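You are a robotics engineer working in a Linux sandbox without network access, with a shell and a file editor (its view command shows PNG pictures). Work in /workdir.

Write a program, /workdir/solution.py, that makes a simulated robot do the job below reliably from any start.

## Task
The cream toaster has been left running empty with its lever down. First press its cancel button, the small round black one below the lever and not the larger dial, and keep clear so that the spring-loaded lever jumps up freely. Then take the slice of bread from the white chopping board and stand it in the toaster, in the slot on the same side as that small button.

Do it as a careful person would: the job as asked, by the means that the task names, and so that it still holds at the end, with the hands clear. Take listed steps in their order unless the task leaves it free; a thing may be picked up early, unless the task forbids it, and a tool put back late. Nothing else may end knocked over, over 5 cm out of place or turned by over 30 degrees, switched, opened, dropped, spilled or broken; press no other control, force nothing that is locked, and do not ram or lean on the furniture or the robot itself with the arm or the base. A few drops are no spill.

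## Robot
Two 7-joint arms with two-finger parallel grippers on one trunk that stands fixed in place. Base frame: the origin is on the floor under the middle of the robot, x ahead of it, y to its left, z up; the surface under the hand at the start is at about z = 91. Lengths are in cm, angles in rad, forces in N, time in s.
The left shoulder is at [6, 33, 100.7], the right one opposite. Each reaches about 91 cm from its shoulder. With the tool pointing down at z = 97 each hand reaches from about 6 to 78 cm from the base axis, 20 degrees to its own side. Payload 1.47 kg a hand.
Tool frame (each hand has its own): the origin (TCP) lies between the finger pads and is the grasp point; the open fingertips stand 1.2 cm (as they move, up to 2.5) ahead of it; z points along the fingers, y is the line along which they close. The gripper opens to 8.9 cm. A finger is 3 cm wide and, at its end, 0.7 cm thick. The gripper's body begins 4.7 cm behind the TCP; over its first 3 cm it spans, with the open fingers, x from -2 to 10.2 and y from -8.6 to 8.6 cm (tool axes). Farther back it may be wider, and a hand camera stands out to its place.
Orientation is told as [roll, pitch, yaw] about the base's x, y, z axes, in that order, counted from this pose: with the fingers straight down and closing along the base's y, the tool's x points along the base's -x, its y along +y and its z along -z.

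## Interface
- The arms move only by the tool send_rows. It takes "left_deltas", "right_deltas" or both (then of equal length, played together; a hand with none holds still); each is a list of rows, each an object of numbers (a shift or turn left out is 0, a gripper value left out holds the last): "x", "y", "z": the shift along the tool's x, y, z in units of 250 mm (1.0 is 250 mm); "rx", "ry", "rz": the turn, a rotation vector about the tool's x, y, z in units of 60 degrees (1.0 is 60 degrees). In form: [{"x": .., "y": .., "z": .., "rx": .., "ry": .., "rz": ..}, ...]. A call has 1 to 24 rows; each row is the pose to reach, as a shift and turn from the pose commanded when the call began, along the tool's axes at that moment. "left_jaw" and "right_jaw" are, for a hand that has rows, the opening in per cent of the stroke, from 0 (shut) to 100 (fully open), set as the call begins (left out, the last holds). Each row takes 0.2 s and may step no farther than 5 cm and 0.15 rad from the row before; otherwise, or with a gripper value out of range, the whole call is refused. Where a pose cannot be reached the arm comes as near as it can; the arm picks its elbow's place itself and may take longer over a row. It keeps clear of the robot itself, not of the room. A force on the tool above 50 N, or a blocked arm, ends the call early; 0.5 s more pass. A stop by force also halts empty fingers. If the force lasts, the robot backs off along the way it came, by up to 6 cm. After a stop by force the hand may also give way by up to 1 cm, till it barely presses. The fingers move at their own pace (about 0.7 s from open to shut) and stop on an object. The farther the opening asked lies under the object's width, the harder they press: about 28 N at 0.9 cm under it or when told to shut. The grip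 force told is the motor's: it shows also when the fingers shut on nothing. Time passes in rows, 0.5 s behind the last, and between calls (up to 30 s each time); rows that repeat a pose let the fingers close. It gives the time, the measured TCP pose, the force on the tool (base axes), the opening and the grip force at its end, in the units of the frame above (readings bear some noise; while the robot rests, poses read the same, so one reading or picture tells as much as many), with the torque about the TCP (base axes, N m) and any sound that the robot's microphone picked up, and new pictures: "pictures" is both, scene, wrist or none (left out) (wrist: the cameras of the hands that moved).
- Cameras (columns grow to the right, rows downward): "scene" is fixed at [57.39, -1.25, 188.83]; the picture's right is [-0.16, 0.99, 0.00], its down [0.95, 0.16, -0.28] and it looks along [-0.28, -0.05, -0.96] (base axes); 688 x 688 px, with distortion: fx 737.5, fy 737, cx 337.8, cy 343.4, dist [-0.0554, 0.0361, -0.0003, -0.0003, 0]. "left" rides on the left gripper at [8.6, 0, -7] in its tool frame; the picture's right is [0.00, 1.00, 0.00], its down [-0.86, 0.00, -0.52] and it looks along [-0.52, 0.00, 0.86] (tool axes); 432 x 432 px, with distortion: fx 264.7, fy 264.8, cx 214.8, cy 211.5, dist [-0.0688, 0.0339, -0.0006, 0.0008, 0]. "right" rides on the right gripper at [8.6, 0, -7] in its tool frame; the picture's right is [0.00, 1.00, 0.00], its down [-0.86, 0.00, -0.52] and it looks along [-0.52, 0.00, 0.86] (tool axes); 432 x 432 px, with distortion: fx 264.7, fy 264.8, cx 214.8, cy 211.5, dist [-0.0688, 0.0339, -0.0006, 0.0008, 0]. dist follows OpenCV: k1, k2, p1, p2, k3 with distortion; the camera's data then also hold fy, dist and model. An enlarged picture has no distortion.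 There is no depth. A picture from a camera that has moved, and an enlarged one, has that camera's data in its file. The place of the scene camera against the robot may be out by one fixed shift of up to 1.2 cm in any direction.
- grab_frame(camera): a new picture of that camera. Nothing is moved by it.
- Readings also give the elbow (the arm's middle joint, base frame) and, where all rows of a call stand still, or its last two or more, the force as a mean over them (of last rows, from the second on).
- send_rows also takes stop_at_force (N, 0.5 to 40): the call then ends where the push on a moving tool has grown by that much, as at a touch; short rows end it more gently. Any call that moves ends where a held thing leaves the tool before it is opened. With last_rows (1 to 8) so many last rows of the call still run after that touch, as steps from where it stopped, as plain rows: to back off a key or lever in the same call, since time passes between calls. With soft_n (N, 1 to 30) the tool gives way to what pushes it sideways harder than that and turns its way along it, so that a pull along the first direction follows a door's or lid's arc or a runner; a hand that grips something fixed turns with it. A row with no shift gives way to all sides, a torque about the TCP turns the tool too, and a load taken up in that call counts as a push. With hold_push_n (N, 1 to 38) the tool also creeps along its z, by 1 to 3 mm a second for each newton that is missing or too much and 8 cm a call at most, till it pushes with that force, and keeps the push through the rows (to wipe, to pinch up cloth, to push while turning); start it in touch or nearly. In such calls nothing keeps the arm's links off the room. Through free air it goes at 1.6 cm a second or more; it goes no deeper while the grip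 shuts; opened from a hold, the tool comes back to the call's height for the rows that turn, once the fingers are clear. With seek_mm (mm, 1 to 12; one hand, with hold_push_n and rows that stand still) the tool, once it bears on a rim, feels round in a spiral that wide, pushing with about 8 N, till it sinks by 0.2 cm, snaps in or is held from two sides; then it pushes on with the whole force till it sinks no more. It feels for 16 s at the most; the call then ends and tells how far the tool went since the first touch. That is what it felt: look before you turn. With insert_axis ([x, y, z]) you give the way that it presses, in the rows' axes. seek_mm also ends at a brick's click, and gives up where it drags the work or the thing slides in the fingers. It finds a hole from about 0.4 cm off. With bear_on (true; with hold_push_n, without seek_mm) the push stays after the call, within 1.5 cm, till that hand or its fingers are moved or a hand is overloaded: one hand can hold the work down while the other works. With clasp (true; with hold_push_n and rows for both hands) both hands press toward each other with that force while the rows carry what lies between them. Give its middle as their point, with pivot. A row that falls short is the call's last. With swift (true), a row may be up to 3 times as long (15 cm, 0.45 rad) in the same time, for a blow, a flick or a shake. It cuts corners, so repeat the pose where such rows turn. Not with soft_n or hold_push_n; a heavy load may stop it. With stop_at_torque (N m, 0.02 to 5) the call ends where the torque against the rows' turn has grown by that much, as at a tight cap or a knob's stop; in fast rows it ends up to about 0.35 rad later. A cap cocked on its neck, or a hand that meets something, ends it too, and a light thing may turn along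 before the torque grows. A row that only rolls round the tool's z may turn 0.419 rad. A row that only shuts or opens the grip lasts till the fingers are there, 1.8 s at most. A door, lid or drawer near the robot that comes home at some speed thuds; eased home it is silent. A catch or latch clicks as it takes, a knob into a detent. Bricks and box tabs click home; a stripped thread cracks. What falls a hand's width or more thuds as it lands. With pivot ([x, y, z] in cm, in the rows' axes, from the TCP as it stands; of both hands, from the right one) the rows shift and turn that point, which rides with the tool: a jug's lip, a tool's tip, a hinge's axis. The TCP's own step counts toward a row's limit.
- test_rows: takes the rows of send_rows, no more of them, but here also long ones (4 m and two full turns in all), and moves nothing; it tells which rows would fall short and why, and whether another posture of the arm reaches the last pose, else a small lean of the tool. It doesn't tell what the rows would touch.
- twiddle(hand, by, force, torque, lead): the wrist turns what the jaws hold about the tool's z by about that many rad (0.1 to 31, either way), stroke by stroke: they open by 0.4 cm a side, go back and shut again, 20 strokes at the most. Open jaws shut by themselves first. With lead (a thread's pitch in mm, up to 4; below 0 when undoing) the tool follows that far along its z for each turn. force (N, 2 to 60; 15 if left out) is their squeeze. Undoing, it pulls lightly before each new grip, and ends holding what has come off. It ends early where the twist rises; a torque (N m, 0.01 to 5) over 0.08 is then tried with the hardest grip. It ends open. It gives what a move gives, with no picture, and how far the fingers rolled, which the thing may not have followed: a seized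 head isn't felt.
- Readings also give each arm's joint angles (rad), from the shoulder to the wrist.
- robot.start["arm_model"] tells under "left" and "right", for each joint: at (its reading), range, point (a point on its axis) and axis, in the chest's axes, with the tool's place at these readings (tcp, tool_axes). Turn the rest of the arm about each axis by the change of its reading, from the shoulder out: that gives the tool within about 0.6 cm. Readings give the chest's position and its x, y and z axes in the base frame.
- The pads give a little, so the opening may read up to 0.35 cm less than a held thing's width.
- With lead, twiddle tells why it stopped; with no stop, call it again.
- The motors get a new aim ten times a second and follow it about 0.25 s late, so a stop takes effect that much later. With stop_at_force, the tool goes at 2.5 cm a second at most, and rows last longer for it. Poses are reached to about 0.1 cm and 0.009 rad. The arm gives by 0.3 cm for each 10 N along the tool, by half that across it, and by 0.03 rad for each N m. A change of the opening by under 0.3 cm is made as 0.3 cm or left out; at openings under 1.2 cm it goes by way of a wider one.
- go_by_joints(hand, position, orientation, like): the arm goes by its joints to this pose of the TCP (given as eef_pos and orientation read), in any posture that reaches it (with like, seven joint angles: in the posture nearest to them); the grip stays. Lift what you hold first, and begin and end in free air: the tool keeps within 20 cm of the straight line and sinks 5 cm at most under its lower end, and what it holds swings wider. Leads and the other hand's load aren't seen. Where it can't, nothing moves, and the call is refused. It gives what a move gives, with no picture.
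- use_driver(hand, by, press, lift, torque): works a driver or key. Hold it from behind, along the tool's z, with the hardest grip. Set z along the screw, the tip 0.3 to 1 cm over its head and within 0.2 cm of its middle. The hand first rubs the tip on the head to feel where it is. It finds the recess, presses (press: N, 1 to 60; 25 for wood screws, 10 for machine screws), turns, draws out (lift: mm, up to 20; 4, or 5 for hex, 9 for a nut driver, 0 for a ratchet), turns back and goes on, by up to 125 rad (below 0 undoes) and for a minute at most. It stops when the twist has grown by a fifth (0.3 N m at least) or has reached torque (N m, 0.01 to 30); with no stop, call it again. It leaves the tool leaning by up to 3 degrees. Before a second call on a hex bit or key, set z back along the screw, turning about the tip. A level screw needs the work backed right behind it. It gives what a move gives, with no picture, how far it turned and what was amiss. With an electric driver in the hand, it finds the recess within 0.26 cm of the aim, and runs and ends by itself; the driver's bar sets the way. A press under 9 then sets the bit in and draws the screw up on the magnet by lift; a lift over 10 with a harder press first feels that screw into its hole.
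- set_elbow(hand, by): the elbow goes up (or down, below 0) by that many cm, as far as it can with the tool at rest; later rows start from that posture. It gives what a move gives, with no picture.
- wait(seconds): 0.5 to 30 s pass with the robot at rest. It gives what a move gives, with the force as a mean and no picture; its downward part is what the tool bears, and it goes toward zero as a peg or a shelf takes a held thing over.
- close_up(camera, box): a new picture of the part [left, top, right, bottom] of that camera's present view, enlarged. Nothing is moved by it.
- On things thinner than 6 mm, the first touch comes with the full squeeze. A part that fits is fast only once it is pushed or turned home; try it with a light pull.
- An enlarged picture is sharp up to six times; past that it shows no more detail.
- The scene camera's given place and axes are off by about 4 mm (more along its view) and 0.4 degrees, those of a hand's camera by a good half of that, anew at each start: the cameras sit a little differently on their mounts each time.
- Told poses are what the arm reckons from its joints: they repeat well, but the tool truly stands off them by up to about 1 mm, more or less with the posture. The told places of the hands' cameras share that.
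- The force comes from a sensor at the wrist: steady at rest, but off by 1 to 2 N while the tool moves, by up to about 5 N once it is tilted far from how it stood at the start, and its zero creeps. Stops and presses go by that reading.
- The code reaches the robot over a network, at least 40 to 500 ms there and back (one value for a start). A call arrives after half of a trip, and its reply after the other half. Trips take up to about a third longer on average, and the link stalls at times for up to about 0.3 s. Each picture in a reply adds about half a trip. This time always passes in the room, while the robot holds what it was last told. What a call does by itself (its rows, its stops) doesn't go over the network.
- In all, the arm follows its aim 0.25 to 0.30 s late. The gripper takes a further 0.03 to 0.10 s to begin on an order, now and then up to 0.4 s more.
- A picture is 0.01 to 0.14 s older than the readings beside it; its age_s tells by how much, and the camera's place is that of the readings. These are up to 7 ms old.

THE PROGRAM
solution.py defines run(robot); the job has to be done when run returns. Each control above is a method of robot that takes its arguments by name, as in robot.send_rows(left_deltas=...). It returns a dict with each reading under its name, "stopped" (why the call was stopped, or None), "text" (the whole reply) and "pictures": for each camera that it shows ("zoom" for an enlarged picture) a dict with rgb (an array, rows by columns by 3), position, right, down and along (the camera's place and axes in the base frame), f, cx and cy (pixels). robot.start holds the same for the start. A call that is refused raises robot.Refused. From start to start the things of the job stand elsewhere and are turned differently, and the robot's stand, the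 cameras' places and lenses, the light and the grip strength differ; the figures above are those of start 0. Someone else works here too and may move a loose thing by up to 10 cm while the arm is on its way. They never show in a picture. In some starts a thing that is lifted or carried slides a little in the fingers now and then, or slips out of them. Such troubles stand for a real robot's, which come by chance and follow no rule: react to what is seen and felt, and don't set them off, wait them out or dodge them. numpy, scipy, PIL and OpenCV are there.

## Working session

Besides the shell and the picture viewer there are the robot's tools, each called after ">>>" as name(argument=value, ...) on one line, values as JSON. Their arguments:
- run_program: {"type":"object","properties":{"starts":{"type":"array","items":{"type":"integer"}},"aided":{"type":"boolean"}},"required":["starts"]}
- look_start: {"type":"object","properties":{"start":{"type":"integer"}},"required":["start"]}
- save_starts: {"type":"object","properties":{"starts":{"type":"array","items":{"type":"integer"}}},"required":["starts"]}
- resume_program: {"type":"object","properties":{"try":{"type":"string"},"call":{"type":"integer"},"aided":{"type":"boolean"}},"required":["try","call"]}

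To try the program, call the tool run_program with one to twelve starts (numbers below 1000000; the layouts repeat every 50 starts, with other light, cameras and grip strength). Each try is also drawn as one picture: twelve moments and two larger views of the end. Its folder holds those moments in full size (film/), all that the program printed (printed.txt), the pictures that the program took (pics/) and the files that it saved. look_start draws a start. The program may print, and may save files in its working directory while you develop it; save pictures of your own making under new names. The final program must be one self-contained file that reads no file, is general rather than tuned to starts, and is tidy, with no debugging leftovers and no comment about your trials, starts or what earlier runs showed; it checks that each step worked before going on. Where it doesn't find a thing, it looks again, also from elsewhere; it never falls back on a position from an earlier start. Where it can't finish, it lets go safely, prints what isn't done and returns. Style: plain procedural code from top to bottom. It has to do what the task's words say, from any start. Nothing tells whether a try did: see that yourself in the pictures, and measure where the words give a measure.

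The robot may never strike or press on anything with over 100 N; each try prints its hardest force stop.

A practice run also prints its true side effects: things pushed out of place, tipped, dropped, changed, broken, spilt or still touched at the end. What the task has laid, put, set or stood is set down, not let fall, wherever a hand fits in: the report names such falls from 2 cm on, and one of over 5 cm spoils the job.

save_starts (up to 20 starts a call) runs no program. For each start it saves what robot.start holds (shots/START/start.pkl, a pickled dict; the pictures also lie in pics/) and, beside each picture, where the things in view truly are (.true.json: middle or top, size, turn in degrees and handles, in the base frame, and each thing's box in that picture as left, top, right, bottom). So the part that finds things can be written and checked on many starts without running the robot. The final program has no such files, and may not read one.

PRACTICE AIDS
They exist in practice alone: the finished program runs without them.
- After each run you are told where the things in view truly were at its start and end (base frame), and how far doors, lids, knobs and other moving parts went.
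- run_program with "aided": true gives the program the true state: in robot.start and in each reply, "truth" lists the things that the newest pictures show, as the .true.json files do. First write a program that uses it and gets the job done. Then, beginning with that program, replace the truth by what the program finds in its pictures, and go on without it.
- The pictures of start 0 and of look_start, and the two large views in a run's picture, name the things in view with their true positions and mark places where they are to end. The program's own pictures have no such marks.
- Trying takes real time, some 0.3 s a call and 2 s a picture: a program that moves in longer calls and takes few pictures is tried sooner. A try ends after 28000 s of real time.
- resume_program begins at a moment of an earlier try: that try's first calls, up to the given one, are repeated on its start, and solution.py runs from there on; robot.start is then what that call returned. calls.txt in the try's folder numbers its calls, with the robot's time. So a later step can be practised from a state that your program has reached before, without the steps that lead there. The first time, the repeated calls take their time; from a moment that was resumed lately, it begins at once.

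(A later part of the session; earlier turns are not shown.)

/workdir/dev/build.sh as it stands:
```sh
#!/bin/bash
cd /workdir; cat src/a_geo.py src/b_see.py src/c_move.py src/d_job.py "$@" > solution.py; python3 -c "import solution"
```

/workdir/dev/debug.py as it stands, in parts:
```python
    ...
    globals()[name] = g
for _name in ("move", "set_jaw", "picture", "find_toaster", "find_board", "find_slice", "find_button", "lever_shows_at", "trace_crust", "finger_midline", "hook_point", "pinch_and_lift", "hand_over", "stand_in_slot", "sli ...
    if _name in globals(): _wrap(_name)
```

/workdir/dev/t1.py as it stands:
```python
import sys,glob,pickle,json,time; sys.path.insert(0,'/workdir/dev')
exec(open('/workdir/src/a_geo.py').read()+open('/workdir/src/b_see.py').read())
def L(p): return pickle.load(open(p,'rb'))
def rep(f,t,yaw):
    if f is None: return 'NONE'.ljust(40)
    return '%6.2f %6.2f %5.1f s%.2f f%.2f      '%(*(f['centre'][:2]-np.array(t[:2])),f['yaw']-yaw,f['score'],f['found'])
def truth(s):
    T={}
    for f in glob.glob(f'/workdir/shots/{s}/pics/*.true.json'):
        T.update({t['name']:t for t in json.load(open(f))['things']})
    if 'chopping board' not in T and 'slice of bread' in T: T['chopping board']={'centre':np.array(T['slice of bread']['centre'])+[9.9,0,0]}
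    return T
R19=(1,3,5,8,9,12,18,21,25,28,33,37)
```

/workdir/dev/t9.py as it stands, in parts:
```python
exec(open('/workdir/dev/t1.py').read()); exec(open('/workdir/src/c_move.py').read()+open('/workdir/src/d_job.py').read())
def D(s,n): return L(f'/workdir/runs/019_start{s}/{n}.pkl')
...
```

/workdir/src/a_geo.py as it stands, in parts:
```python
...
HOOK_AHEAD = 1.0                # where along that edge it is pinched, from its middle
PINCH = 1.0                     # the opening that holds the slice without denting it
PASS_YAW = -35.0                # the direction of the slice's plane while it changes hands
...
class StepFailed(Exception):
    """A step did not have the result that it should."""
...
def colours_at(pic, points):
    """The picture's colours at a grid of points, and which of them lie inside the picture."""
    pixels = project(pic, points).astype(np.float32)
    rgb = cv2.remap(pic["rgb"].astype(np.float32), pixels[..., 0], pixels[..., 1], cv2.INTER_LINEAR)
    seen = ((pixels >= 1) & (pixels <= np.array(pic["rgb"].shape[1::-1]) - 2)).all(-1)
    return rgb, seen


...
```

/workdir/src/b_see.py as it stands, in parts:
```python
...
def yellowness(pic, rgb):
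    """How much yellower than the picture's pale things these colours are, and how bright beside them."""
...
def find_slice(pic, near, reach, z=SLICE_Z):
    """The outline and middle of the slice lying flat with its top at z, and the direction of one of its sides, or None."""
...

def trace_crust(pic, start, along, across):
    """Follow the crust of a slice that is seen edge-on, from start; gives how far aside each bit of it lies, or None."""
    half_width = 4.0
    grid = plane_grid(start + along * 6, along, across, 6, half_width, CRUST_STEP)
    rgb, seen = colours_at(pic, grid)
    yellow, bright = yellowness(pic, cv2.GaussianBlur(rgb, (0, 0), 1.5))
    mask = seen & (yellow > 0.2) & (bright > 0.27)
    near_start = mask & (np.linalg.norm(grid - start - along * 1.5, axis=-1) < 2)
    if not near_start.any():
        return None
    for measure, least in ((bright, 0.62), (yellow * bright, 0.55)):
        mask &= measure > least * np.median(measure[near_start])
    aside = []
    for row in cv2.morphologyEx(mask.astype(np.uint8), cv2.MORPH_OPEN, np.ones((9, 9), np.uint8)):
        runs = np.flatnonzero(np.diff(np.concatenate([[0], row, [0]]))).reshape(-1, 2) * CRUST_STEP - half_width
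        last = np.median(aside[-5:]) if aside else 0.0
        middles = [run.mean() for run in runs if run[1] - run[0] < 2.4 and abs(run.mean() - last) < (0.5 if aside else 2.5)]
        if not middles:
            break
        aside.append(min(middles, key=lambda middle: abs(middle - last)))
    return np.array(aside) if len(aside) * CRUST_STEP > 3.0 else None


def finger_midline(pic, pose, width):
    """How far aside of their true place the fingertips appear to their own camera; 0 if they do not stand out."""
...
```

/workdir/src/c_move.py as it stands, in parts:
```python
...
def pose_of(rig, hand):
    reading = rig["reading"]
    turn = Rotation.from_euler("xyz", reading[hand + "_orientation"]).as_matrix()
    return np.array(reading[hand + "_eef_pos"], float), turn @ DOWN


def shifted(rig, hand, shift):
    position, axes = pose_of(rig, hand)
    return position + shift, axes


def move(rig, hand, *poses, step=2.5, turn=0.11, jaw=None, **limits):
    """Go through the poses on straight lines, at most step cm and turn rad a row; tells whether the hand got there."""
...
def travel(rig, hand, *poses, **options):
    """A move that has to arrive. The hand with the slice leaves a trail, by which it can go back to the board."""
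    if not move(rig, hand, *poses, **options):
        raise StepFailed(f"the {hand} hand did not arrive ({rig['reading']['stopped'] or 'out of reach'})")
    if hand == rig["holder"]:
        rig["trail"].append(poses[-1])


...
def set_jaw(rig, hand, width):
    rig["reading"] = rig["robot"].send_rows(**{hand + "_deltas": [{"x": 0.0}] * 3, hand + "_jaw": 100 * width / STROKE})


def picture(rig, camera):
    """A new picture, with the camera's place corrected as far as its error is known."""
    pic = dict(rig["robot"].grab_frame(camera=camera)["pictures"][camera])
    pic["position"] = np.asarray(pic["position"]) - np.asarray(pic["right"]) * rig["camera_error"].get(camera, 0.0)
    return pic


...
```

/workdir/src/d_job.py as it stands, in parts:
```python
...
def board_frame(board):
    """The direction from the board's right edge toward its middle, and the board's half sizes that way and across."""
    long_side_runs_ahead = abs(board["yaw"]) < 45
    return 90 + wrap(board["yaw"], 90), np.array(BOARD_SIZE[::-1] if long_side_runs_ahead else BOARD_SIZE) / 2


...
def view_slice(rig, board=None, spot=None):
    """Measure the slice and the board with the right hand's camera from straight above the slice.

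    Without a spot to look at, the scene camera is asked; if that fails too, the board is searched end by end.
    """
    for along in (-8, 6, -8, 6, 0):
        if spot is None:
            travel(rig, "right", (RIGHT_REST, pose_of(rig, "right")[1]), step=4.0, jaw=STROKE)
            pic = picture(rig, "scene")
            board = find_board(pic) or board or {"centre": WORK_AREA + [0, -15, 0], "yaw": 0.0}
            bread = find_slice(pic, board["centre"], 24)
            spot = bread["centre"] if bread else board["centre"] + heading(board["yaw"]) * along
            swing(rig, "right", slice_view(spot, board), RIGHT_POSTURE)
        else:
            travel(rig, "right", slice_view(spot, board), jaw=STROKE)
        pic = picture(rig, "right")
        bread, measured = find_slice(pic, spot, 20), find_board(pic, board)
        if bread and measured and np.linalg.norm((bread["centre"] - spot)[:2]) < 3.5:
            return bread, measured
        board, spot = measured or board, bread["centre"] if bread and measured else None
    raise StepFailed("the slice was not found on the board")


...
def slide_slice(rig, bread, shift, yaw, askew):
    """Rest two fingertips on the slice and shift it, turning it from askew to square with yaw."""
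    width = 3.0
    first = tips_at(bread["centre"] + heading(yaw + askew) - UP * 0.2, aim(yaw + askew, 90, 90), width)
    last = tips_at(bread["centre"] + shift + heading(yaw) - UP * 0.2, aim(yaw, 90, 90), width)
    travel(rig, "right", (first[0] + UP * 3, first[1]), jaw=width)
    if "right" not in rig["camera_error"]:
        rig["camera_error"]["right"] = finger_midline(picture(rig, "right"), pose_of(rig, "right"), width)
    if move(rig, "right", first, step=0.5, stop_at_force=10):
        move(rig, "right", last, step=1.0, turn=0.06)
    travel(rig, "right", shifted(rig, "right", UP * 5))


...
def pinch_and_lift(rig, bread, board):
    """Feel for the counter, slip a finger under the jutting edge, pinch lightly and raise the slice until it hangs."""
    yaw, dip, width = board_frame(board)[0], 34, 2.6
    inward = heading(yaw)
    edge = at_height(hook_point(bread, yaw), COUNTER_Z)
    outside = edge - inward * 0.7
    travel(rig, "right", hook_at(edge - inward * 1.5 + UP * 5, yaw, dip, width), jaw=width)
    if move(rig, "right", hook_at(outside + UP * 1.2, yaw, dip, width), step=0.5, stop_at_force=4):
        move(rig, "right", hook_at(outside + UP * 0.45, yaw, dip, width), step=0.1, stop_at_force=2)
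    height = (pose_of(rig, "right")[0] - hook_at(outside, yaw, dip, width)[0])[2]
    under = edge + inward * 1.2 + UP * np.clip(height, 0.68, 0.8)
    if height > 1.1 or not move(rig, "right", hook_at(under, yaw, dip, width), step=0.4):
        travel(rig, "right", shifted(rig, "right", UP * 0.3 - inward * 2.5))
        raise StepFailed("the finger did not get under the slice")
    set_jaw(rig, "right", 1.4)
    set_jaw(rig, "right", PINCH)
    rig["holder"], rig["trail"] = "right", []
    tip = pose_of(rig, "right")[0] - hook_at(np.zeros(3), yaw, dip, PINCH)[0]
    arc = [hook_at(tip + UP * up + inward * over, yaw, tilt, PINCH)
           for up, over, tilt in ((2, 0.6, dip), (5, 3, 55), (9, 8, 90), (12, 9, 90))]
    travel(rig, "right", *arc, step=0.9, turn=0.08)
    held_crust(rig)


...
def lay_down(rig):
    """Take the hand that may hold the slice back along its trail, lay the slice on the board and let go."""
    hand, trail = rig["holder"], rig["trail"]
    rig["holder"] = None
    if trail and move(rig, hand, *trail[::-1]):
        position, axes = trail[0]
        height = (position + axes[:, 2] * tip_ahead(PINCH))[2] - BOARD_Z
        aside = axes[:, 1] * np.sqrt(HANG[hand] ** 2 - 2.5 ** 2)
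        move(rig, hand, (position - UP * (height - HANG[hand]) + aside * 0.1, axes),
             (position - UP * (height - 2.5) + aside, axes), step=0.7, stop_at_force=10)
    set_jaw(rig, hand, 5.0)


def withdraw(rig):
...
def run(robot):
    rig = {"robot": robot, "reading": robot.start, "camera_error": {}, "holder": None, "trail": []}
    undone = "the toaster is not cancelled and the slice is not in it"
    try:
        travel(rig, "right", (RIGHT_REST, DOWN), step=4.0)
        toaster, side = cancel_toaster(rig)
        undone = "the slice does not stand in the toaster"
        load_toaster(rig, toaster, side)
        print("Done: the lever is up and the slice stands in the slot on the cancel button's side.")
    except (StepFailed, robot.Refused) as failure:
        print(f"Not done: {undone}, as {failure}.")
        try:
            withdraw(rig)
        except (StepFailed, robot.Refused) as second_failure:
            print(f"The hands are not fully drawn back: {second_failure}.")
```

```bash
cd /workdir; python3 - <<'E'
p='src/b_see.py'; s=open(p).read()
a=s.index('def trace_crust')
s=s[:a]+'''def slice_has_stayed(pic, bread):
    """Whether the slice's far half, which the fingers do not hide, is still yellower inside its outline than outside."""
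    far_half = bread["outline"][bread["outline"][:, 0] > bread["centre"][0]] - bread["centre"]
    yellow, bright = yellowness(pic, colours_at(pic, bread["centre"] + np.array([far_half * 0.75, far_half * 1.3]))[0])
    inside, outside = yellow - 0.25 * np.clip(1 - bright, 0, 1) - (bright < 0.45)
    return np.percentile(inside, 12) > np.percentile(outside, 88)


'''+s[a:]
open(p,'w').write(s)
p='src/d_job.py'; s=open(p).read()
s=s.replace('''    if "right" not in rig["camera_error"]:
        rig["camera_error"]["right"] = finger_midline(picture(rig, "right"), pose_of(rig, "right"), width)
    if move(rig, "right", first, step=0.5, stop_at_force=10):
''','''    pic = picture(rig, "right")
    rig["camera_error"]["right"] += finger_midline(pic, pose_of(rig, "right"), width)
    if slice_has_stayed(pic, bread) and move(rig, "right", first, step=0.5, stop_at_force=10):
''')
s=s.replace('"camera_error": {}','"camera_error": {"right": 0.0}')
s=s.replace('''    set_jaw(rig, hand, 5.0)

''','''    set_jaw(rig, hand, HOOK_WIDTH)
    travel(rig, hand, shifted(rig, hand, pose_of(rig, hand)[1][:, 2] * -3), step=1.0)

''')
s=s.replace('''    yaw, dip, width = board_frame(board)[0], 34, 2.6
''','''    yaw, dip, width = board_frame(board)[0], 34, HOOK_WIDTH
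''')
open(p,'w').write(s)
p='src/a_geo.py'; s=open(p).read()
s=s.replace('''PINCH = 1.0 ''','''HOOK_WIDTH = 2.6                # the opening with which one finger goes under it
PINCH = 1.0 ''')
open(p,'w').write(s)
E
cat > dev/t17.py <<'E'
exec(open('/workdir/dev/t1.py').read())
def margin(pic, bread):
    far_half = bread["outline"][bread["outline"][:, 0] > bread["centre"][0]] - bread["centre"]
    yellow, bright = yellowness(pic, colours_at(pic, bread["centre"] + np.array([far_half * 0.75, far_half * 1.3]))[0])
    inside, outside = yellow - 0.25 * np.clip(1 - bright, 0, 1) - (bright < 0.45)
    return np.percentile(inside, 12) - np.percentile(outside, 88)
for d in sorted(glob.glob('/workdir/runs/02[23]_*')):
    s=int(d.split('start')[1])
    if s==19: continue
    b=find_slice(L(d+'/p06_right.pkl')['pic'],truth(s)['slice of bread']['centre'],20); pic=L(d+'/p07_right.pkl')['pic']
    o=[]
    for sh in ((0,0),(.5,.5),(-.5,-.5),(3,0),(-3,0),(0,3),(0,-3),(8,0),(0,8),(-6,-6)):
        v=np.array([*sh,0]); o.append(margin(pic,{'centre':b['centre']-v,'outline':b['outline']-v}))
    print(s,np.round(o,2))
E
python3 dev/t17.py
```

```text
0 [ 0.07  0.07  0.07 -1.11  0.   -0.08 -0.1  -1.22 -1.34 -0.01]
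10 [ 0.05  0.05  0.05 -1.25 -0.01 -0.06 -0.08 -1.28 -1.3  -1.24]
11 [ 0.06  0.06  0.07 -1.24 -0.   -0.07 -0.09 -1.26 -1.31 -1.23]
17 [ 0.09  0.08  0.09 -1.23 -0.01 -0.1  -0.14 -1.32 -1.33 -0.09]
2 [ 0.07  0.07  0.07 -1.22 -0.   -0.09 -0.11 -1.24 -1.32 -1.24]
4 [ 0.07  0.07  0.08 -1.19 -0.01 -0.09 -0.1  -1.25 -1.32 -0.02]
6 [ 0.07  0.07  0.07 -1.2  -0.01 -0.11 -0.09 -1.27 -1.32 -0.42]
7 [ 0.04  0.05  0.05 -1.17 -0.   -0.05 -0.07 -1.25 -1.29 -1.24]
13 [ 0.06  0.06  0.06 -1.15 -0.01 -0.07 -0.1  -1.26 -1.3  -1.22]
15 [ 0.05  0.05  0.05 -1.22 -0.   -0.06 -0.08 -1.26 -1.3  -1.24]
16 [ 0.07  0.07  0.07 -1.14 -0.   -0.08 -0.09 -1.24 -1.33 -0.1 ]
20 [ 0.07  0.07  0.07 -1.14 -0.   -0.08 -0.11 -1.22 -1.31 -1.23]
22 [ 0.05  0.05  0.06 -1.23 -0.   -0.07 -0.08 -1.25 -1.31 -1.24]
23 [ 0.04  0.04  0.04 -1.22 -0.   -0.05 -0.08 -1.2  -1.29 -1.24]
24 [ 0.06  0.06  0.07 -1.22 -0.01 -0.08 -0.08 -1.26 -1.3   0.  ]
26 [ 0.07  0.06  0.07 -1.13  0.   -0.09 -0.08 -1.23 -1.31 -0.01]
27 [ 0.07  0.07  0.07 -1.22 -0.   -0.1  -0.1  -1.27 -1.33 -0.03]
29 [ 0.07  0.07  0.07 -1.14  0.   -0.1  -0.09 -1.26 -1.33 -0.01]
30 [ 0.07  0.07  0.07 -1.27  0.   -0.08 -0.1  -1.3  -1.31 -0.04]
```

```bash
cd /workdir; sed -i 's/    return np.percentile(inside, 12) > np.percentile(outside, 88)/    return np.percentile(inside, 12) > np.percentile(outside, 88) + 0.012/' src/b_see.py
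sed -i 's/"slide_slice"/"slide_slice", "slice_has_stayed"/' dev/debug.py
cat > dev/faults_body.py <<'E'
_real = dict(globals())
_once = set()
def _first(tag):
    if tag in _once: return False
    _once.add(tag); return True
def _after(name, fn):
    f = _real[name]
    def g(*a, **k):
        out = f(*a, **k)
        if _first(name): 
            print("FAULT after", name); r = fn(out, *a)
            if r is not None: return r[0]
        return out
    globals()[name] = g
def _fail(out, *a): raise StepFailed("injected")
def _drop(hand):
    def fn(out, rig, *a): set_jaw(rig, hand, 3.0); set_jaw(rig, hand, PINCH)
    return fn
def _displace(shift, turn):
    def fn(out, rig, *a):
        bread, board = _real["view_slice"](rig)
        y = board_frame(board)[0]
        _real["slide_slice"](rig, bread, np.array(shift, float), y + turn, -turn)
        if _stale: return [(bread, board)]
        return [_real["view_slice"](rig)]
    return fn
_stale = False
def run(robot):
    global _stale
    key = min(_FAULTS, key=lambda k: np.linalg.norm(np.array(k) - robot.start["left_eef_pos"])); fault = _FAULTS[key]
    print("fault:", fault)
    if fault == "fail_lift": _after("pinch_and_lift", _fail)
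    if fault == "fail_hang":
        f = _real["swing"]
        def g(rig, hand, *a):
            f(rig, hand, *a)
            if hand == "left" and _first("s"): raise StepFailed("injected")
        globals()["swing"] = g
    if fault == "drop_hang":
        f = _real["swing"]
        def g(rig, hand, *a):
            f(rig, hand, *a)
            if hand == "left" and _first("s"): set_jaw(rig, "right", 3.0); set_jaw(rig, "right", PINCH)
        globals()["swing"] = g
    if fault == "fail_passed": _after("hand_over", _fail)
    if fault == "drop_passed": _after("hand_over", _drop("left"))
    if fault == "drop_lift": _after("pinch_and_lift", _drop("right"))
    if fault == "drop_turned": _after("turn_left_hand", _drop("left"))
    if fault == "fail_turned": _after("turn_left_hand", _fail)
    if fault == "fail_dipped": _after("enter_slot", _fail)
    if fault == "turn30": _after("view_slice", _displace((6, 0, 0), 30))
    if fault == "turn-40": _after("view_slice", _displace((5, 1, 0), -40))
    if fault == "stale": _stale = True; _after("view_slice", _displace((8, 4, 0), 0))
    if fault == "nopress":
        f = _real["press_button"]
        globals()["press_button"] = lambda *a: None if _first("p") else f(*a)
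    if fault == "noscene":
        f = _real["picture"]
        def g(rig, cam):
            pic = f(rig, cam)
            if cam == "scene": pic["rgb"] = pic["rgb"] * 0 + 20
            return pic
        globals()["picture"] = g
    _real["run"](robot)
E
cat > dev/mkfaults.py <<'E'
import sys,pickle
F={}
for a in sys.argv[1:]:
    s,f=a.split('='); F[tuple(float(x) for x in pickle.load(open(f'/workdir/shots/{s}/start.pkl','rb'))['left_eef_pos'])]=f
open('/workdir/dev/faults.py','w').write('\n\n_FAULTS = %r\n'%F+open('/workdir/dev/faults_body.py').read())
print(F)
E
python3 dev/mkfaults.py 19=fail_lift 20=fail_hang 31=drop_hang 32=fail_passed 34=drop_passed 35=drop_lift 36=fail_turned 38=turn30 39=turn-40 2=stale 4=nopress 16=noscene; dev/build.sh dev/debug.py dev/faults.py; rm -f log.txt
```

```text
{(35.02, 17.6, 123.34): 'fail_lift', (33.33, 20.6, 121.55): 'fail_hang', (36.7, 13.43, 120.71): 'drop_hang', (35.93, 15.58, 119.7): 'fail_passed', (35.68, 16.1, 122.43): 'drop_passed', (33.46, 20.32, 119.94): 'drop_lift', (35.51, 16.48, 125.08): 'fail_turned', (28.85, 26.44, 125.55): 'turn30', (32.64, 21.67, 122.89): 'turn-40', (32.82, 21.37, 117.2): 'stale', (33.6, 20.2, 124.76): 'nopress', (29.16, 13.32, 126.82): 'noscene'}
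```

>>> run_program(starts=[19,20,31,32,34,35,36,38,39,2,4,16], aided=true)

```text
start 19: the program ran to its end; ended at 171 s after 90 calls; force stops 0; side effects: none; picture: runs/026_start19/film.png
truly, at the start (base frame, cm): toaster cancel button middle [49.5, 13.0, 94.8], slid to -0.0 (shut 0.0, open 0.2); slice of bread middle [52.6, -17.4, 92.6]; toaster browning dial middle [49.2, 7.0, 94.8], turned to 100.0 degrees (shut 0.0, open 250.0); toaster middle [63.2, 10.0, 100.5], turned -90.0 degrees; toaster lever middle [60.1, 10.0, 96.1], slid to 7.52 (shut 0.0, open 7.6); chopping board middle [62.5, -17.4, 91.4], turned 87.0 degrees
truly, at the end (base frame, cm): toaster cancel button middle [49.5, 13.0, 94.8], slid to -0.0 (shut 0.0, open 0.2); slice of bread middle [61.3, 13.4, 108.4]; left toaster slot top [63.2, 12.8, 103.0], turned 0.0 degrees; toaster lever middle [60.1, 10.0, 103.6], slid to -0.0 (shut 0.0, open 7.6); toaster browning dial middle [49.1, 7.0, 94.8], turned to 100.0 degrees (shut 0.0, open 250.0); toaster middle [63.2, 10.0, 100.5], turned -90.0 degrees
truly, parts that move: toaster cancel button slides from 0 (shut) to 2 (open) mm: -0 at the start, -0 to 1.4 on the way, -0 at the end; toaster browning dial turns from 0 (shut) to 250 (open) degrees: 100 at the start, 100 to 100 on the way, 100 at the end; toaster lever slides from 0 (shut) to 76 (open) mm: 75.2 at the start, -0 to 75.2 on the way, -0 at the end
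fault: fail_lift
FAULT after pinch_and_lift
Setback: injected.
Done: the lever is up and the slice stands in the slot on the cancel button's side.

start 20: the program ran to its end; ended at 194 s after 97 calls; force stops 0; side effects: none; picture: runs/026_start20/film.png
truly, at the start (base frame, cm): toaster cancel button middle [49.5, 18.0, 94.8], slid to -0.0 (shut 0.0, open 0.2); slice of bread middle [39.9, -18.5, 92.6]; left toaster slot top [63.2, 17.8, 95.5], turned 0.0 degrees; toaster browning dial middle [49.2, 12.0, 94.8], turned to 100.0 degrees (shut 0.0, open 250.0); chopping board middle [49.8, -18.5, 91.4], turned 87.0 degrees; toaster lever middle [60.1, 15.0, 96.1], slid to 7.52 (shut 0.0, open 7.6); toaster middle [63.2, 15.0, 100.5], turned -90.0 degrees
truly, at the end (base frame, cm): toaster cancel button middle [49.5, 18.0, 94.8], slid to -0.0 (shut 0.0, open 0.2); slice of bread middle [61.8, 17.1, 108.4]; toaster lever middle [60.1, 15.0, 103.6], slid to -0.0 (shut 0.0, open 7.6); toaster browning dial middle [49.2, 12.0, 94.8], turned to 100.0 degrees (shut 0.0, open 250.0); toaster middle [63.2, 15.0, 100.5], turned -90.0 degrees; chopping board middle [49.8, -18.5, 91.4], turned 87.0 degrees
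truly, parts that move: toaster cancel button slides from 0 (shut) to 2 (open) mm: -0 at the start, -0 to 1.7 on the way, -0 at the end; toaster browning dial turns from 0 (shut) to 250 (open) degrees: 100 at the start, 100 to 100 on the way, 100 at the end; toaster lever slides from 0 (shut) to 76 (open) mm: 75.2 at the start, -0 to 75.2 on the way, -0 at the end
fault: fail_hang
Setback: injected.
Done: the lever is up and the slice stands in the slot on the cancel button's side.

start 31: the program ran to its end; ended at 89 s after 52 calls; force stops 0; side effects: none; picture: runs/026_start31/film.png
truly, at the start (base frame, cm): toaster cancel button middle [44.5, 13.0, 94.8], slid to -0.0 (shut 0.0, open 0.2); slice of bread middle [53.3, -23.5, 92.6]; left toaster slot top [58.2, 12.8, 95.5], turned 0.0 degrees; toaster browning dial middle [44.2, 7.0, 94.8], turned to 100.0 degrees (shut 0.0, open 250.0); toaster middle [58.2, 10.0, 100.5], turned -90.0 degrees; toaster lever middle [55.1, 10.0, 96.1], slid to 7.52 (shut 0.0, open 7.6); chopping board middle [63.2, -23.5, 91.4], turned 87.0 degrees
truly, at the end (base frame, cm): slice of bread middle [51.6, -29.8, 92.6]; left toaster slot top [58.2, 12.8, 103.0], turned 0.0 degrees; toaster browning dial middle [44.2, 7.0, 94.8], turned to 100.0 degrees (shut 0.0, open 250.0); toaster lever middle [55.1, 10.0, 103.6], slid to -0.0 (shut 0.0, open 7.6); toaster middle [58.2, 10.0, 100.5], turned -90.0 degrees; chopping board middle [63.2, -23.5, 91.4], turned 87.0 degrees; island chest top drawer middle [51.0, -16.6, 78.5], slid to 0.0 (shut 0.0, open 44.0)
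truly, parts that move: toaster cancel button slides from 0 (shut) to 2 (open) mm: -0 at the start, -0 to 0.6 on the way, -0 at the end; toaster browning dial turns from 0 (shut) to 250 (open) degrees: 100 at the start, 100 to 100 on the way, 100 at the end; toaster lever slides from 0 (shut) to 76 (open) mm: 75.2 at the start, -0 to 75.2 on the way, -0 at the end; island chest top drawer slides from 0 (shut) to 440 (open) mm: 0 at the start, 0 to 0 on the way, 0 at the end
fault: drop_hang
Not done: the slice does not stand in the toaster, as the left hand did not arrive (out of reach).
The hands are not fully drawn back: the left hand did not arrive (out of reach).

start 32: the program ran to its end; ended at 298 s after 200 calls; force stops 0; side effects: none; picture: runs/026_start32/film.png
truly, at the start (base frame, cm): toaster cancel button middle [44.5, 13.0, 94.8], slid to -0.0 (shut 0.0, open 0.2); slice of bread middle [47.6, -29.5, 92.6]; left toaster slot top [58.2, 12.8, 95.5], turned 0.0 degrees; toaster browning dial middle [44.2, 7.0, 94.8], turned to 100.0 degrees (shut 0.0, open 250.0); toaster middle [58.2, 10.0, 100.5], turned -90.0 degrees; toaster lever middle [55.1, 10.0, 96.1], slid to 7.52 (shut 0.0, open 7.6); chopping board middle [57.5, -29.5, 91.4], turned 87.0 degrees
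truly, at the end (base frame, cm): toaster cancel button middle [44.5, 13.0, 94.8], slid to -0.0 (shut 0.0, open 0.2); slice of bread middle [40.4, -31.6, 92.4]; left toaster slot top [58.2, 12.8, 103.0], turned 0.0 degrees; toaster lever middle [55.1, 10.0, 103.6], slid to -0.0 (shut 0.0, open 7.6); toaster browning dial middle [44.2, 7.0, 94.8], turned to 100.0 degrees (shut 0.0, open 250.0); toaster middle [58.2, 10.0, 100.5], turned -90.0 degrees; chopping board middle [57.5, -29.5, 91.4], turned 87.0 degrees
truly, parts that move: toaster cancel button slides from 0 (shut) to 2 (open) mm: -0 at the start, -0 to 1.3 on the way, -0 at the end; toaster browning dial turns from 0 (shut) to 250 (open) degrees: 100 at the start, 100 to 100 on the way, 100 at the end; toaster lever slides from 0 (shut) to 76 (open) mm: 75.2 at the start, -0 to 75.2 on the way, -0 at the end
fault: fail_passed
FAULT after hand_over
Setback: injected.
Setback: the slice could not be drawn over the board's edge.
Setback: the slice could not be drawn over the board's edge.
Setback: the slice could not be drawn over the board's edge.
Not done: the slice does not stand in the toaster, as the slice could not be drawn over the board's edge.

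start 34: the program ran to its end; ended at 109 s after 62 calls; force stops 0; side effects: none; picture: runs/026_start34/film.png
truly, at the start (base frame, cm): toaster cancel button middle [44.5, 18.0, 94.8], slid to -0.0 (shut 0.0, open 0.2); slice of bread middle [47.6, -22.6, 92.6]; left toaster slot top [58.2, 17.8, 95.5], turned 0.0 degrees; toaster browning dial middle [44.2, 12.0, 94.8], turned to 100.0 degrees (shut 0.0, open 250.0); toaster middle [58.2, 15.0, 100.5], turned -90.0 degrees; toaster lever middle [55.1, 15.0, 96.1], slid to 7.52 (shut 0.0, open 7.6); chopping board middle [57.5, -22.6, 91.4], turned 87.0 degrees
truly, at the end (base frame, cm): toaster cancel button middle [44.5, 18.0, 94.8], slid to -0.0 (shut 0.0, open 0.2); slice of bread middle [60.2, 17.2, 108.4]; left toaster slot top [58.2, 17.8, 103.0], turned 0.0 degrees; toaster lever middle [55.1, 15.0, 103.6], slid to -0.0 (shut 0.0, open 7.6); toaster browning dial middle [44.2, 12.0, 94.8], turned to 100.0 degrees (shut 0.0, open 250.0); toaster middle [58.2, 15.0, 100.5], turned -90.0 degrees; chopping board middle [57.5, -22.6, 91.4], turned 87.0 degrees
truly, parts that move: toaster cancel button slides from 0 (shut) to 2 (open) mm: -0 at the start, -0 to 1 on the way, -0 at the end; toaster browning dial turns from 0 (shut) to 250 (open) degrees: 100 at the start, 100 to 100 on the way, 100 at the end; toaster lever slides from 0 (shut) to 76 (open) mm: 75.2 at the start, -0 to 75.2 on the way, -0 at the end; island chest top drawer slides from 0 (shut) to 440 (open) mm: 0 at the start, 0 to 0 on the way, 0 at the end; island chest second drawer slides from 0 (shut) to 440 (open) mm: 0 at the start, 0 to 0 on the way, 0 at the end
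fault: drop_passed
FAULT after hand_over
Done: the lever is up and the slice stands in the slot on the cancel button's side.

start 35: the program ran to its end; ended at 219 s after 100 calls; force stops 0; side effects: none; picture: runs/026_start35/film.png
truly, at the start (base frame, cm): toaster cancel button middle [49.5, 23.0, 94.8], slid to -0.0 (shut 0.0, open 0.2); slice of bread middle [44.4, -13.5, 92.6]; toaster browning dial middle [49.2, 17.0, 94.8], turned to 100.0 degrees (shut 0.0, open 250.0); toaster lever middle [60.1, 20.0, 96.1], slid to 7.52 (shut 0.0, open 7.6); toaster middle [63.2, 20.0, 100.5], turned -90.0 degrees; chopping board middle [54.3, -13.5, 91.4], turned 87.0 degrees
truly, at the end (base frame, cm): toaster cancel button middle [49.5, 23.0, 94.8], slid to -0.0 (shut 0.0, open 0.2); slice of bread middle [62.1, 22.0, 108.5]; left toaster slot top [63.2, 22.8, 103.0], turned 0.0 degrees; toaster lever middle [60.1, 20.0, 103.6], slid to -0.0 (shut 0.0, open 7.6); toaster browning dial middle [49.2, 17.0, 94.8], turned to 100.0 degrees (shut 0.0, open 250.0); toaster middle [63.2, 20.0, 100.5], turned -90.0 degrees; chopping board middle [54.3, -13.5, 91.4], turned 87.0 degrees
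truly, parts that move: toaster cancel button slides from 0 (shut) to 2 (open) mm: -0 at the start, -0 to 1.5 on the way, -0 at the end; toaster browning dial turns from 0 (shut) to 250 (open) degrees: 100 at the start, 100 to 100 on the way, 100 at the end; toaster lever slides from 0 (shut) to 76 (open) mm: 75.2 at the start, -0 to 75.2 on the way, -0 at the end
fault: drop_lift
FAULT after pinch_and_lift
Setback: the slice is not where it should hang.
Done: the lever is up and the slice stands in the slot on the cancel button's side.

start 36: the program ran to its end; ended at 93 s after 56 calls; force stops 0; side effects: none; picture: runs/026_start36/film.png
truly, at the start (base frame, cm): toaster cancel button middle [49.5, 18.0, 94.8], slid to -0.0 (shut 0.0, open 0.2); slice of bread middle [52.6, -23.5, 92.6]; left toaster slot top [63.2, 17.8, 95.5], turned 0.0 degrees; toaster browning dial middle [49.2, 12.0, 94.8], turned to 100.0 degrees (shut 0.0, open 250.0); toaster middle [63.2, 15.0, 100.5], turned -90.0 degrees; toaster lever middle [60.1, 15.0, 96.1], slid to 7.52 (shut 0.0, open 7.6)
truly, at the end (base frame, cm): toaster cancel button middle [49.5, 18.0, 94.8], slid to -0.0 (shut 0.0, open 0.2); slice of bread middle [33.9, -24.1, 91.7]; left toaster slot top [63.2, 17.8, 103.0], turned 0.0 degrees; chopping board middle [62.5, -23.5, 91.4], turned 87.0 degrees; island chest top drawer middle [56.0, -11.6, 78.5], slid to 0.0 (shut 0.0, open 44.0); toaster browning dial middle [49.2, 12.0, 94.8], turned to 100.0 degrees (shut 0.0, open 250.0); toaster lever middle [60.1, 15.0, 103.6], slid to -0.0 (shut 0.0, open 7.6); toaster middle [63.2, 15.0, 100.5], turned -90.0 degrees
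truly, parts that move: toaster cancel button slides from 0 (shut) to 2 (open) mm: -0 at the start, -0 to 1.5 on the way, -0 at the end; toaster browning dial turns from 0 (shut) to 250 (open) degrees: 100 at the start, 100 to 100 on the way, 100 at the end; toaster lever slides from 0 (shut) to 76 (open) mm: 75.2 at the start, -0 to 75.2 on the way, -0 at the end; island chest top drawer slides from 0 (shut) to 440 (open) mm: 0 at the start, 0 to 0 on the way, 0 at the end
fault: fail_turned
Not done: the slice does not stand in the toaster, as the left hand did not arrive (out of reach).
The hands are not fully drawn back: the left hand did not arrive (out of reach).

start 38: the program ran to its end; ended at 169 s after 82 calls; force stops 0; side effects: none; picture: runs/026_start38/film.png
truly, at the start (base frame, cm): toaster cancel button middle [44.5, 23.0, 94.8], slid to -0.0 (shut 0.0, open 0.2); slice of bread middle [32.5, -13.5, 92.6]; chopping board middle [42.4, -13.5, 91.4], turned 87.0 degrees; toaster browning dial middle [44.2, 17.0, 94.8], turned to 100.0 degrees (shut 0.0, open 250.0); toaster middle [58.2, 20.0, 100.5], turned -90.0 degrees; toaster lever middle [55.1, 20.0, 96.1], slid to 7.52 (shut 0.0, open 7.6)
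truly, at the end (base frame, cm): toaster cancel button middle [44.5, 23.0, 94.8], slid to -0.0 (shut 0.0, open 0.2); slice of bread middle [57.1, 23.4, 108.4]; left toaster slot top [58.2, 22.8, 103.0], turned 0.0 degrees; toaster lever middle [55.1, 20.0, 103.6], slid to -0.0 (shut 0.0, open 7.6); toaster browning dial middle [44.2, 17.0, 94.8], turned to 100.0 degrees (shut 0.0, open 250.0); toaster middle [58.2, 20.0, 100.5], turned -90.0 degrees; chopping board middle [42.4, -13.5, 91.4], turned 87.0 degrees
truly, parts that move: toaster cancel button slides from 0 (shut) to 2 (open) mm: -0 at the start, -0 to 1.3 on the way, -0 at the end; toaster browning dial turns from 0 (shut) to 250 (open) degrees: 100 at the start, 100 to 100 on the way, 100 at the end; toaster lever slides from 0 (shut) to 76 (open) mm: 75.2 at the start, -0 to 75.2 on the way, -0 at the end
fault: turn30
FAULT after view_slice
Done: the lever is up and the slice stands in the slot on the cancel button's side.

start 39: the program ran to its end; ended at 344 s after 217 calls; force stops 0; side effects: none; picture: runs/026_start39/film.png
truly, at the start (base frame, cm): toaster cancel button middle [44.5, 18.0, 94.8], slid to -0.0 (shut 0.0, open 0.2); slice of bread middle [37.3, -18.5, 92.6]; left toaster slot top [58.2, 17.8, 95.5], turned 0.0 degrees; toaster browning dial middle [44.2, 12.0, 94.8], turned to 100.0 degrees (shut 0.0, open 250.0); chopping board middle [47.2, -18.5, 91.4], turned 87.0 degrees; toaster middle [58.2, 15.0, 100.5], turned -90.0 degrees; toaster lever middle [55.1, 15.0, 96.1], slid to 7.52 (shut 0.0, open 7.6)
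truly, at the end (base frame, cm): toaster cancel button middle [44.5, 18.0, 94.8], slid to -0.0 (shut 0.0, open 0.2); slice of bread middle [42.0, -17.4, 92.6]; left toaster slot top [58.2, 17.8, 103.0], turned 0.0 degrees; toaster lever middle [55.1, 15.0, 103.6], slid to -0.0 (shut 0.0, open 7.6); toaster browning dial middle [44.2, 12.0, 94.8], turned to 100.0 degrees (shut 0.0, open 250.0); toaster middle [58.2, 15.0, 100.5], turned -90.0 degrees; chopping board middle [47.2, -18.5, 91.4], turned 87.0 degrees
truly, parts that move: toaster cancel button slides from 0 (shut) to 2 (open) mm: -0 at the start, -0 to 1.7 on the way, -0 at the end; toaster browning dial turns from 0 (shut) to 250 (open) degrees: 100 at the start, 100 to 100 on the way, 100 at the end; toaster lever slides from 0 (shut) to 76 (open) mm: 75.2 at the start, -0 to 75.2 on the way, -0 at the end
fault: turn-40
FAULT after view_slice
Setback: the slice could not be drawn over the board's edge.
Setback: the slice could not be drawn over the board's edge.
Setback: the slice could not be drawn over the board's edge.
Setback: the slice could not be drawn over the board's edge.
Not done: the slice does not stand in the toaster, as the slice could not be drawn over the board's edge.

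start 2: the program ran to its end; ended at 159 s after 77 calls; force stops 0; side effects: none; picture: runs/026_start2/film.png
truly, at the start (base frame, cm): toaster cancel button middle [49.5, 18.0, 94.8], slid to -0.0 (shut 0.0, open 0.2); slice of bread middle [41.2, -18.5, 92.6]; toaster browning dial middle [49.2, 12.0, 94.8], turned to 100.0 degrees (shut 0.0, open 250.0); chopping board middle [51.1, -18.5, 91.4], turned 87.0 degrees; toaster lever middle [60.1, 15.0, 96.1], slid to 7.52 (shut 0.0, open 7.6); toaster middle [63.2, 15.0, 100.5], turned -90.0 degrees
truly, at the end (base frame, cm): toaster cancel button middle [49.5, 18.0, 94.8], slid to -0.0 (shut 0.0, open 0.2); slice of bread middle [62.3, 17.0, 108.5]; toaster lever middle [60.1, 15.0, 103.6], slid to -0.0 (shut 0.0, open 7.6); toaster browning dial middle [49.2, 12.0, 94.8], turned to 100.0 degrees (shut 0.0, open 250.0); toaster middle [63.2, 15.0, 100.5], turned -90.0 degrees; chopping board middle [51.1, -18.5, 91.4], turned 87.0 degrees
truly, parts that move: toaster cancel button slides from 0 (shut) to 2 (open) mm: -0 at the start, -0 to 1.2 on the way, -0 at the end; toaster browning dial turns from 0 (shut) to 250 (open) degrees: 100 at the start, 100 to 100 on the way, 100 at the end; toaster lever slides from 0 (shut) to 76 (open) mm: 75.2 at the start, -0 to 75.2 on the way, -0 at the end
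fault: stale
FAULT after view_slice
Done: the lever is up and the slice stands in the slot on the cancel button's side.

start 4: the program ran to its end; ended at 170 s after 97 calls; force stops 0; side effects: none; picture: runs/026_start4/film.png
truly, at the start (base frame, cm): toaster cancel button middle [44.5, 18.0, 94.8], slid to -0.0 (shut 0.0, open 0.2); slice of bread middle [42.3, -18.5, 92.6]; left toaster slot top [58.2, 17.8, 95.5], turned 0.0 degrees; chopping board middle [52.2, -18.5, 91.4], turned 87.0 degrees; toaster browning dial middle [44.2, 12.0, 94.8], turned to 100.0 degrees (shut 0.0, open 250.0); toaster middle [58.2, 15.0, 100.5], turned -90.0 degrees; toaster lever middle [55.1, 15.0, 96.1], slid to 7.52 (shut 0.0, open 7.6)
truly, at the end (base frame, cm): toaster cancel button middle [44.5, 18.0, 94.8], slid to -0.0 (shut 0.0, open 0.2); slice of bread middle [56.7, 18.3, 108.3]; toaster lever middle [55.1, 15.0, 103.6], slid to -0.0 (shut 0.0, open 7.6); toaster browning dial middle [44.2, 12.0, 94.8], turned to 100.0 degrees (shut 0.0, open 250.0); toaster middle [58.2, 15.0, 100.5], turned -90.0 degrees; chopping board middle [52.2, -18.5, 91.4], turned 87.0 degrees
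truly, parts that move: toaster cancel button slides from 0 (shut) to 2 (open) mm: -0 at the start, -0 to 1.7 on the way, -0 at the end; toaster browning dial turns from 0 (shut) to 250 (open) degrees: 100 at the start, 100 to 100 on the way, 100 at the end; toaster lever slides from 0 (shut) to 76 (open) mm: 75.2 at the start, -0 to 75.2 on the way, -0 at the end
fault: nopress
Setback: the slice does not hang in the right hand.
Done: the lever is up and the slice stands in the slot on the cancel button's side.

start 16: the program ran to its end; ended at 112 s after 67 calls; force stops 0; side effects: none; picture: runs/026_start16/film.png
truly, at the start (base frame, cm): toaster cancel button middle [44.5, 13.0, 94.8], slid to -0.0 (shut 0.0, open 0.2); slice of bread middle [34.9, -23.5, 92.6]; left toaster slot top [58.2, 12.8, 95.5], turned 0.0 degrees; chopping board middle [44.8, -23.5, 91.4], turned 87.0 degrees; toaster browning dial middle [44.2, 7.0, 94.8], turned to 100.0 degrees (shut 0.0, open 250.0); toaster middle [58.2, 10.0, 100.5], turned -90.0 degrees; toaster lever middle [55.1, 10.0, 96.1], slid to 7.52 (shut 0.0, open 7.6)
truly, at the end (base frame, cm): toaster cancel button middle [44.5, 13.0, 94.8], slid to -0.0 (shut 0.0, open 0.2); slice of bread middle [57.1, 12.0, 108.5]; toaster lever middle [55.1, 10.0, 103.6], slid to -0.0 (shut 0.0, open 7.6); toaster browning dial middle [44.2, 7.0, 94.8], turned to 100.0 degrees (shut 0.0, open 250.0); toaster middle [58.2, 10.0, 100.5], turned -90.0 degrees; chopping board middle [44.8, -23.5, 91.4], turned 87.0 degrees
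truly, parts that move: toaster cancel button slides from 0 (shut) to 2 (open) mm: -0 at the start, -0 to 1.8 on the way, -0 at the end; toaster browning dial turns from 0 (shut) to 250 (open) degrees: 100 at the start, 100 to 100 on the way, 100 at the end; toaster lever slides from 0 (shut) to 76 (open) mm: 75.2 at the start, -0 to 75.2 on the way, -0 at the end
fault: noscene
Done: the lever is up and the slice stands in the slot on the cancel button's side.
```

```bash
cd /workdir; F='s/F\[[^]]*\]//; s/  */ /g'; echo ==31; sed -n '/pinch_and_lift/,$p' runs/026_start31/log.txt | sed "$F" | cut -c1-150 | head -32; echo ==36; sed -n '/^hand_over/,$p' runs/026_start36/log.txt | sed "$F" | cut -c1-150 | head -26; echo ==4; grep -n -B8 -A3 -m1 "trace_crust -> None" runs/026_start4/log.txt | sed "$F" | cut -c1-150
```

```text
==31
pinch_and_lift -> None
move -> True t58 right [ 54.08 -24.51 106.96] err [ 0.04 0.02 -0.03] w0.92 g1.0 bread [53.9, -23.7, 100.4]
move -> True t62 left [ 43.95 -17.49 105.4 ] err [-0.09 0.03 0.01] w8.88 g0.1 bread [53.9, -23.8, 100.4]
set_jaw -> None t64 right [ 54.12 -24.52 106.98] w3.04 g0.0 bread [51.6, -29.8, 92.6]
set_jaw -> None t65 right [ 54.12 -24.52 106.98] w1.05 g0.0 bread [51.6, -29.8, 92.6]
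picture -> pic 10 left
trace_crust -> None
move -> True t68 right [ 53.98 -26.02 106.9 ] err [ 0. -0.06 0.03] w1.05 g0.1 bread [51.6, -29.8, 92.6]
move -> True t74 right [ 53.48 -34.65 96.85] err [-0.06 0.05 -0.04] w1.05 g0.0 bread [51.6, -29.8, 92.6]
set_jaw -> None t75 right [ 53.48 -34.64 96.85] w2.65 g0.0 bread [51.6, -29.8, 92.6]
move -> True t77 right [ 53.47 -34.64 99.85] err [-0.01 -0.01 0. ] w2.65 g0.0 bread [51.6, -29.8, 92.6]
lay_down -> None
move -> True t78 right [ 53.46 -34.71 112.01] err [-0.01 -0.07 0.01] w2.65 g0.0 bread [51.6, -29.8, 92.6]
move -> True t81 right [ 36. -44.07 117.9 ] err [ 0. -0.07 -0.1 ] w8.88 g0.0 bread [51.6, -29.8, 92.6]
move -> True t82 left [ 41.11 -15.56 110.24] err [ 0.05 -0.08 -0.03] w8.88 g0.1 bread [51.6, -29.8, 92.6]
move -> True t84 left [ 39.41 -14.36 109.03] err [-0.03 0.01 -0.02] w8.88 g0.1 bread [51.6, -29.8, 92.6]
move -> False t86 left [ 38.91 -10.16 113.26] err [ 0.91 -10.16 -10.23] w8.88 g0.0 bread [51.6, -29.8, 92.6]
move -> True t87 right [ 36.03 -44.05 117.9 ] err [-0.02 -0.01 0. ] w8.88 g0.0 bread [51.6, -29.8, 92.6]
move -> True t88 right [ 35.97 -43.97 118.04] err [-0.03 0.03 0.04] w8.88 g0.0 bread [51.6, -29.8, 92.6]
move -> False t89 left [ 38.59 -9.85 114.12] err [ 0.91 -0.56 -5.77] w8.88 g0.1 bread [51.6, -29.8, 92.6]
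==36
hand_over -> None
move -> False t75 left [ 48.18 -20.42 106.35] err [ 0.64 -0.41 -2.7 ] w0.93 g2.1 bread [51.1, -22.9, 102.9]
move -> True t77 left [ 49.13 -21.03 101.76] err [-0.1 0.1 -0.11] w0.93 g2.4 bread [53.0, -23.8, 99.7]
move -> True t81 left [ 46.62 -25.03 95.77] err [ 0.07 -0.08 0.2 ] w0.93 g1.6 bread [50.9, -27.3, 94.6]
set_jaw -> None t83 left [ 46.62 -25.02 95.76] w2.64 g0.1 bread [50.8, -27.5, 93.9]
move -> True t84 left [ 44.41 -23.55 97.15] err [-0.04 -0.06 -0.01] w2.64 g0.2 bread [48.5, -26.2, 94.6]
lay_down -> None
move -> True t85 right [ 36.03 -43.94 118.05] err [-0.01 0. 0. ] w3.47 g0.1 bread [48.5, -26.2, 94.6]
move -> True t86 right [ 35.99 -43.97 118.04] err [-0.01 0.03 0.04] w8.87 g0.1 bread [48.5, -26.2, 94.6]
move -> True t88 left [ 41.48 -21.54 102.03] err [-0.04 -0.02 0.03] w2.64 g0.0 bread [45.1, -24.8, 95.7]
move -> False t90 left [ 40.04 -20.5 107.89] err [ 0.24 -0.13 -1.16] w2.64 g0.1 bread [33.9, -24.1, 91.7]
move -> True t91 right [ 35.97 -44. 118.01] err [-0.03 0. -0.01] w8.87 g0.0 bread [33.9, -24.1, 91.7]
move -> True t92 right [ 35.97 -44. 118.01] err [-0.03 0. 0.01] w8.87 g0.1 bread [33.9, -24.1, 91.7]
move -> False t93 left [ 39.26 -19.93 109.85] err [ 1.13 -0.75 -4.3 ] w2.64 g0.2 bread [33.9, -24.1, 91.7]
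==4
60-move -> True t51 right [ 42.35 -34.98 98.38] err [-0.01 0. -0.09] w2.57 g0.0 bread [41.7, -27.1, 92.6]
61-move -> True t53 right [ 42.39 -34.11 94.73] err [-0.02 0.07 0.06] w2.57 g0.1 bread [41.7, -27.1, 92.6]
62-move -> False t56 right [ 42.36 -34.2 94.21] err [-0.05 -0.02 0.29] w2.57 g0.0 stopped in row 8 (right hand): the force on the to bread [41.7, -27.
63-move -> True t58 right [ 42.55 -32.3 94.23] err [ 0.03 -0.01 0.02] w2.57 g0.3 bread [41.7, -26.7, 92.6]
64-set_jaw -> None t59 right [ 42.55 -32.31 94.22] w1.4 g0.6 bread [41.7, -26.4, 92.6]
65-set_jaw -> None t61 right [ 42.55 -32.31 94.22] w1.05 g0.0 stopped in row 3 (right hand): the held thing left bread [41.7, -26.4, 92.6]
66-move -> True t66 right [ 43.19 -21.02 106.88] err [-0.03 0.03 -0.02] w1.05 g0.1 bread [42.5, -25.8, 92.6]
67-picture -> pic 11 right
68:trace_crust -> None
69-picture -> pic 12 right
70-trace_crust -> None
71-move -> True t67 right [ 43.28 -21.07 106.88] err [ 0.06 -0.02 -0.02] w1.05 g0.1 bread [42.5, -25.8, 92.6]
```

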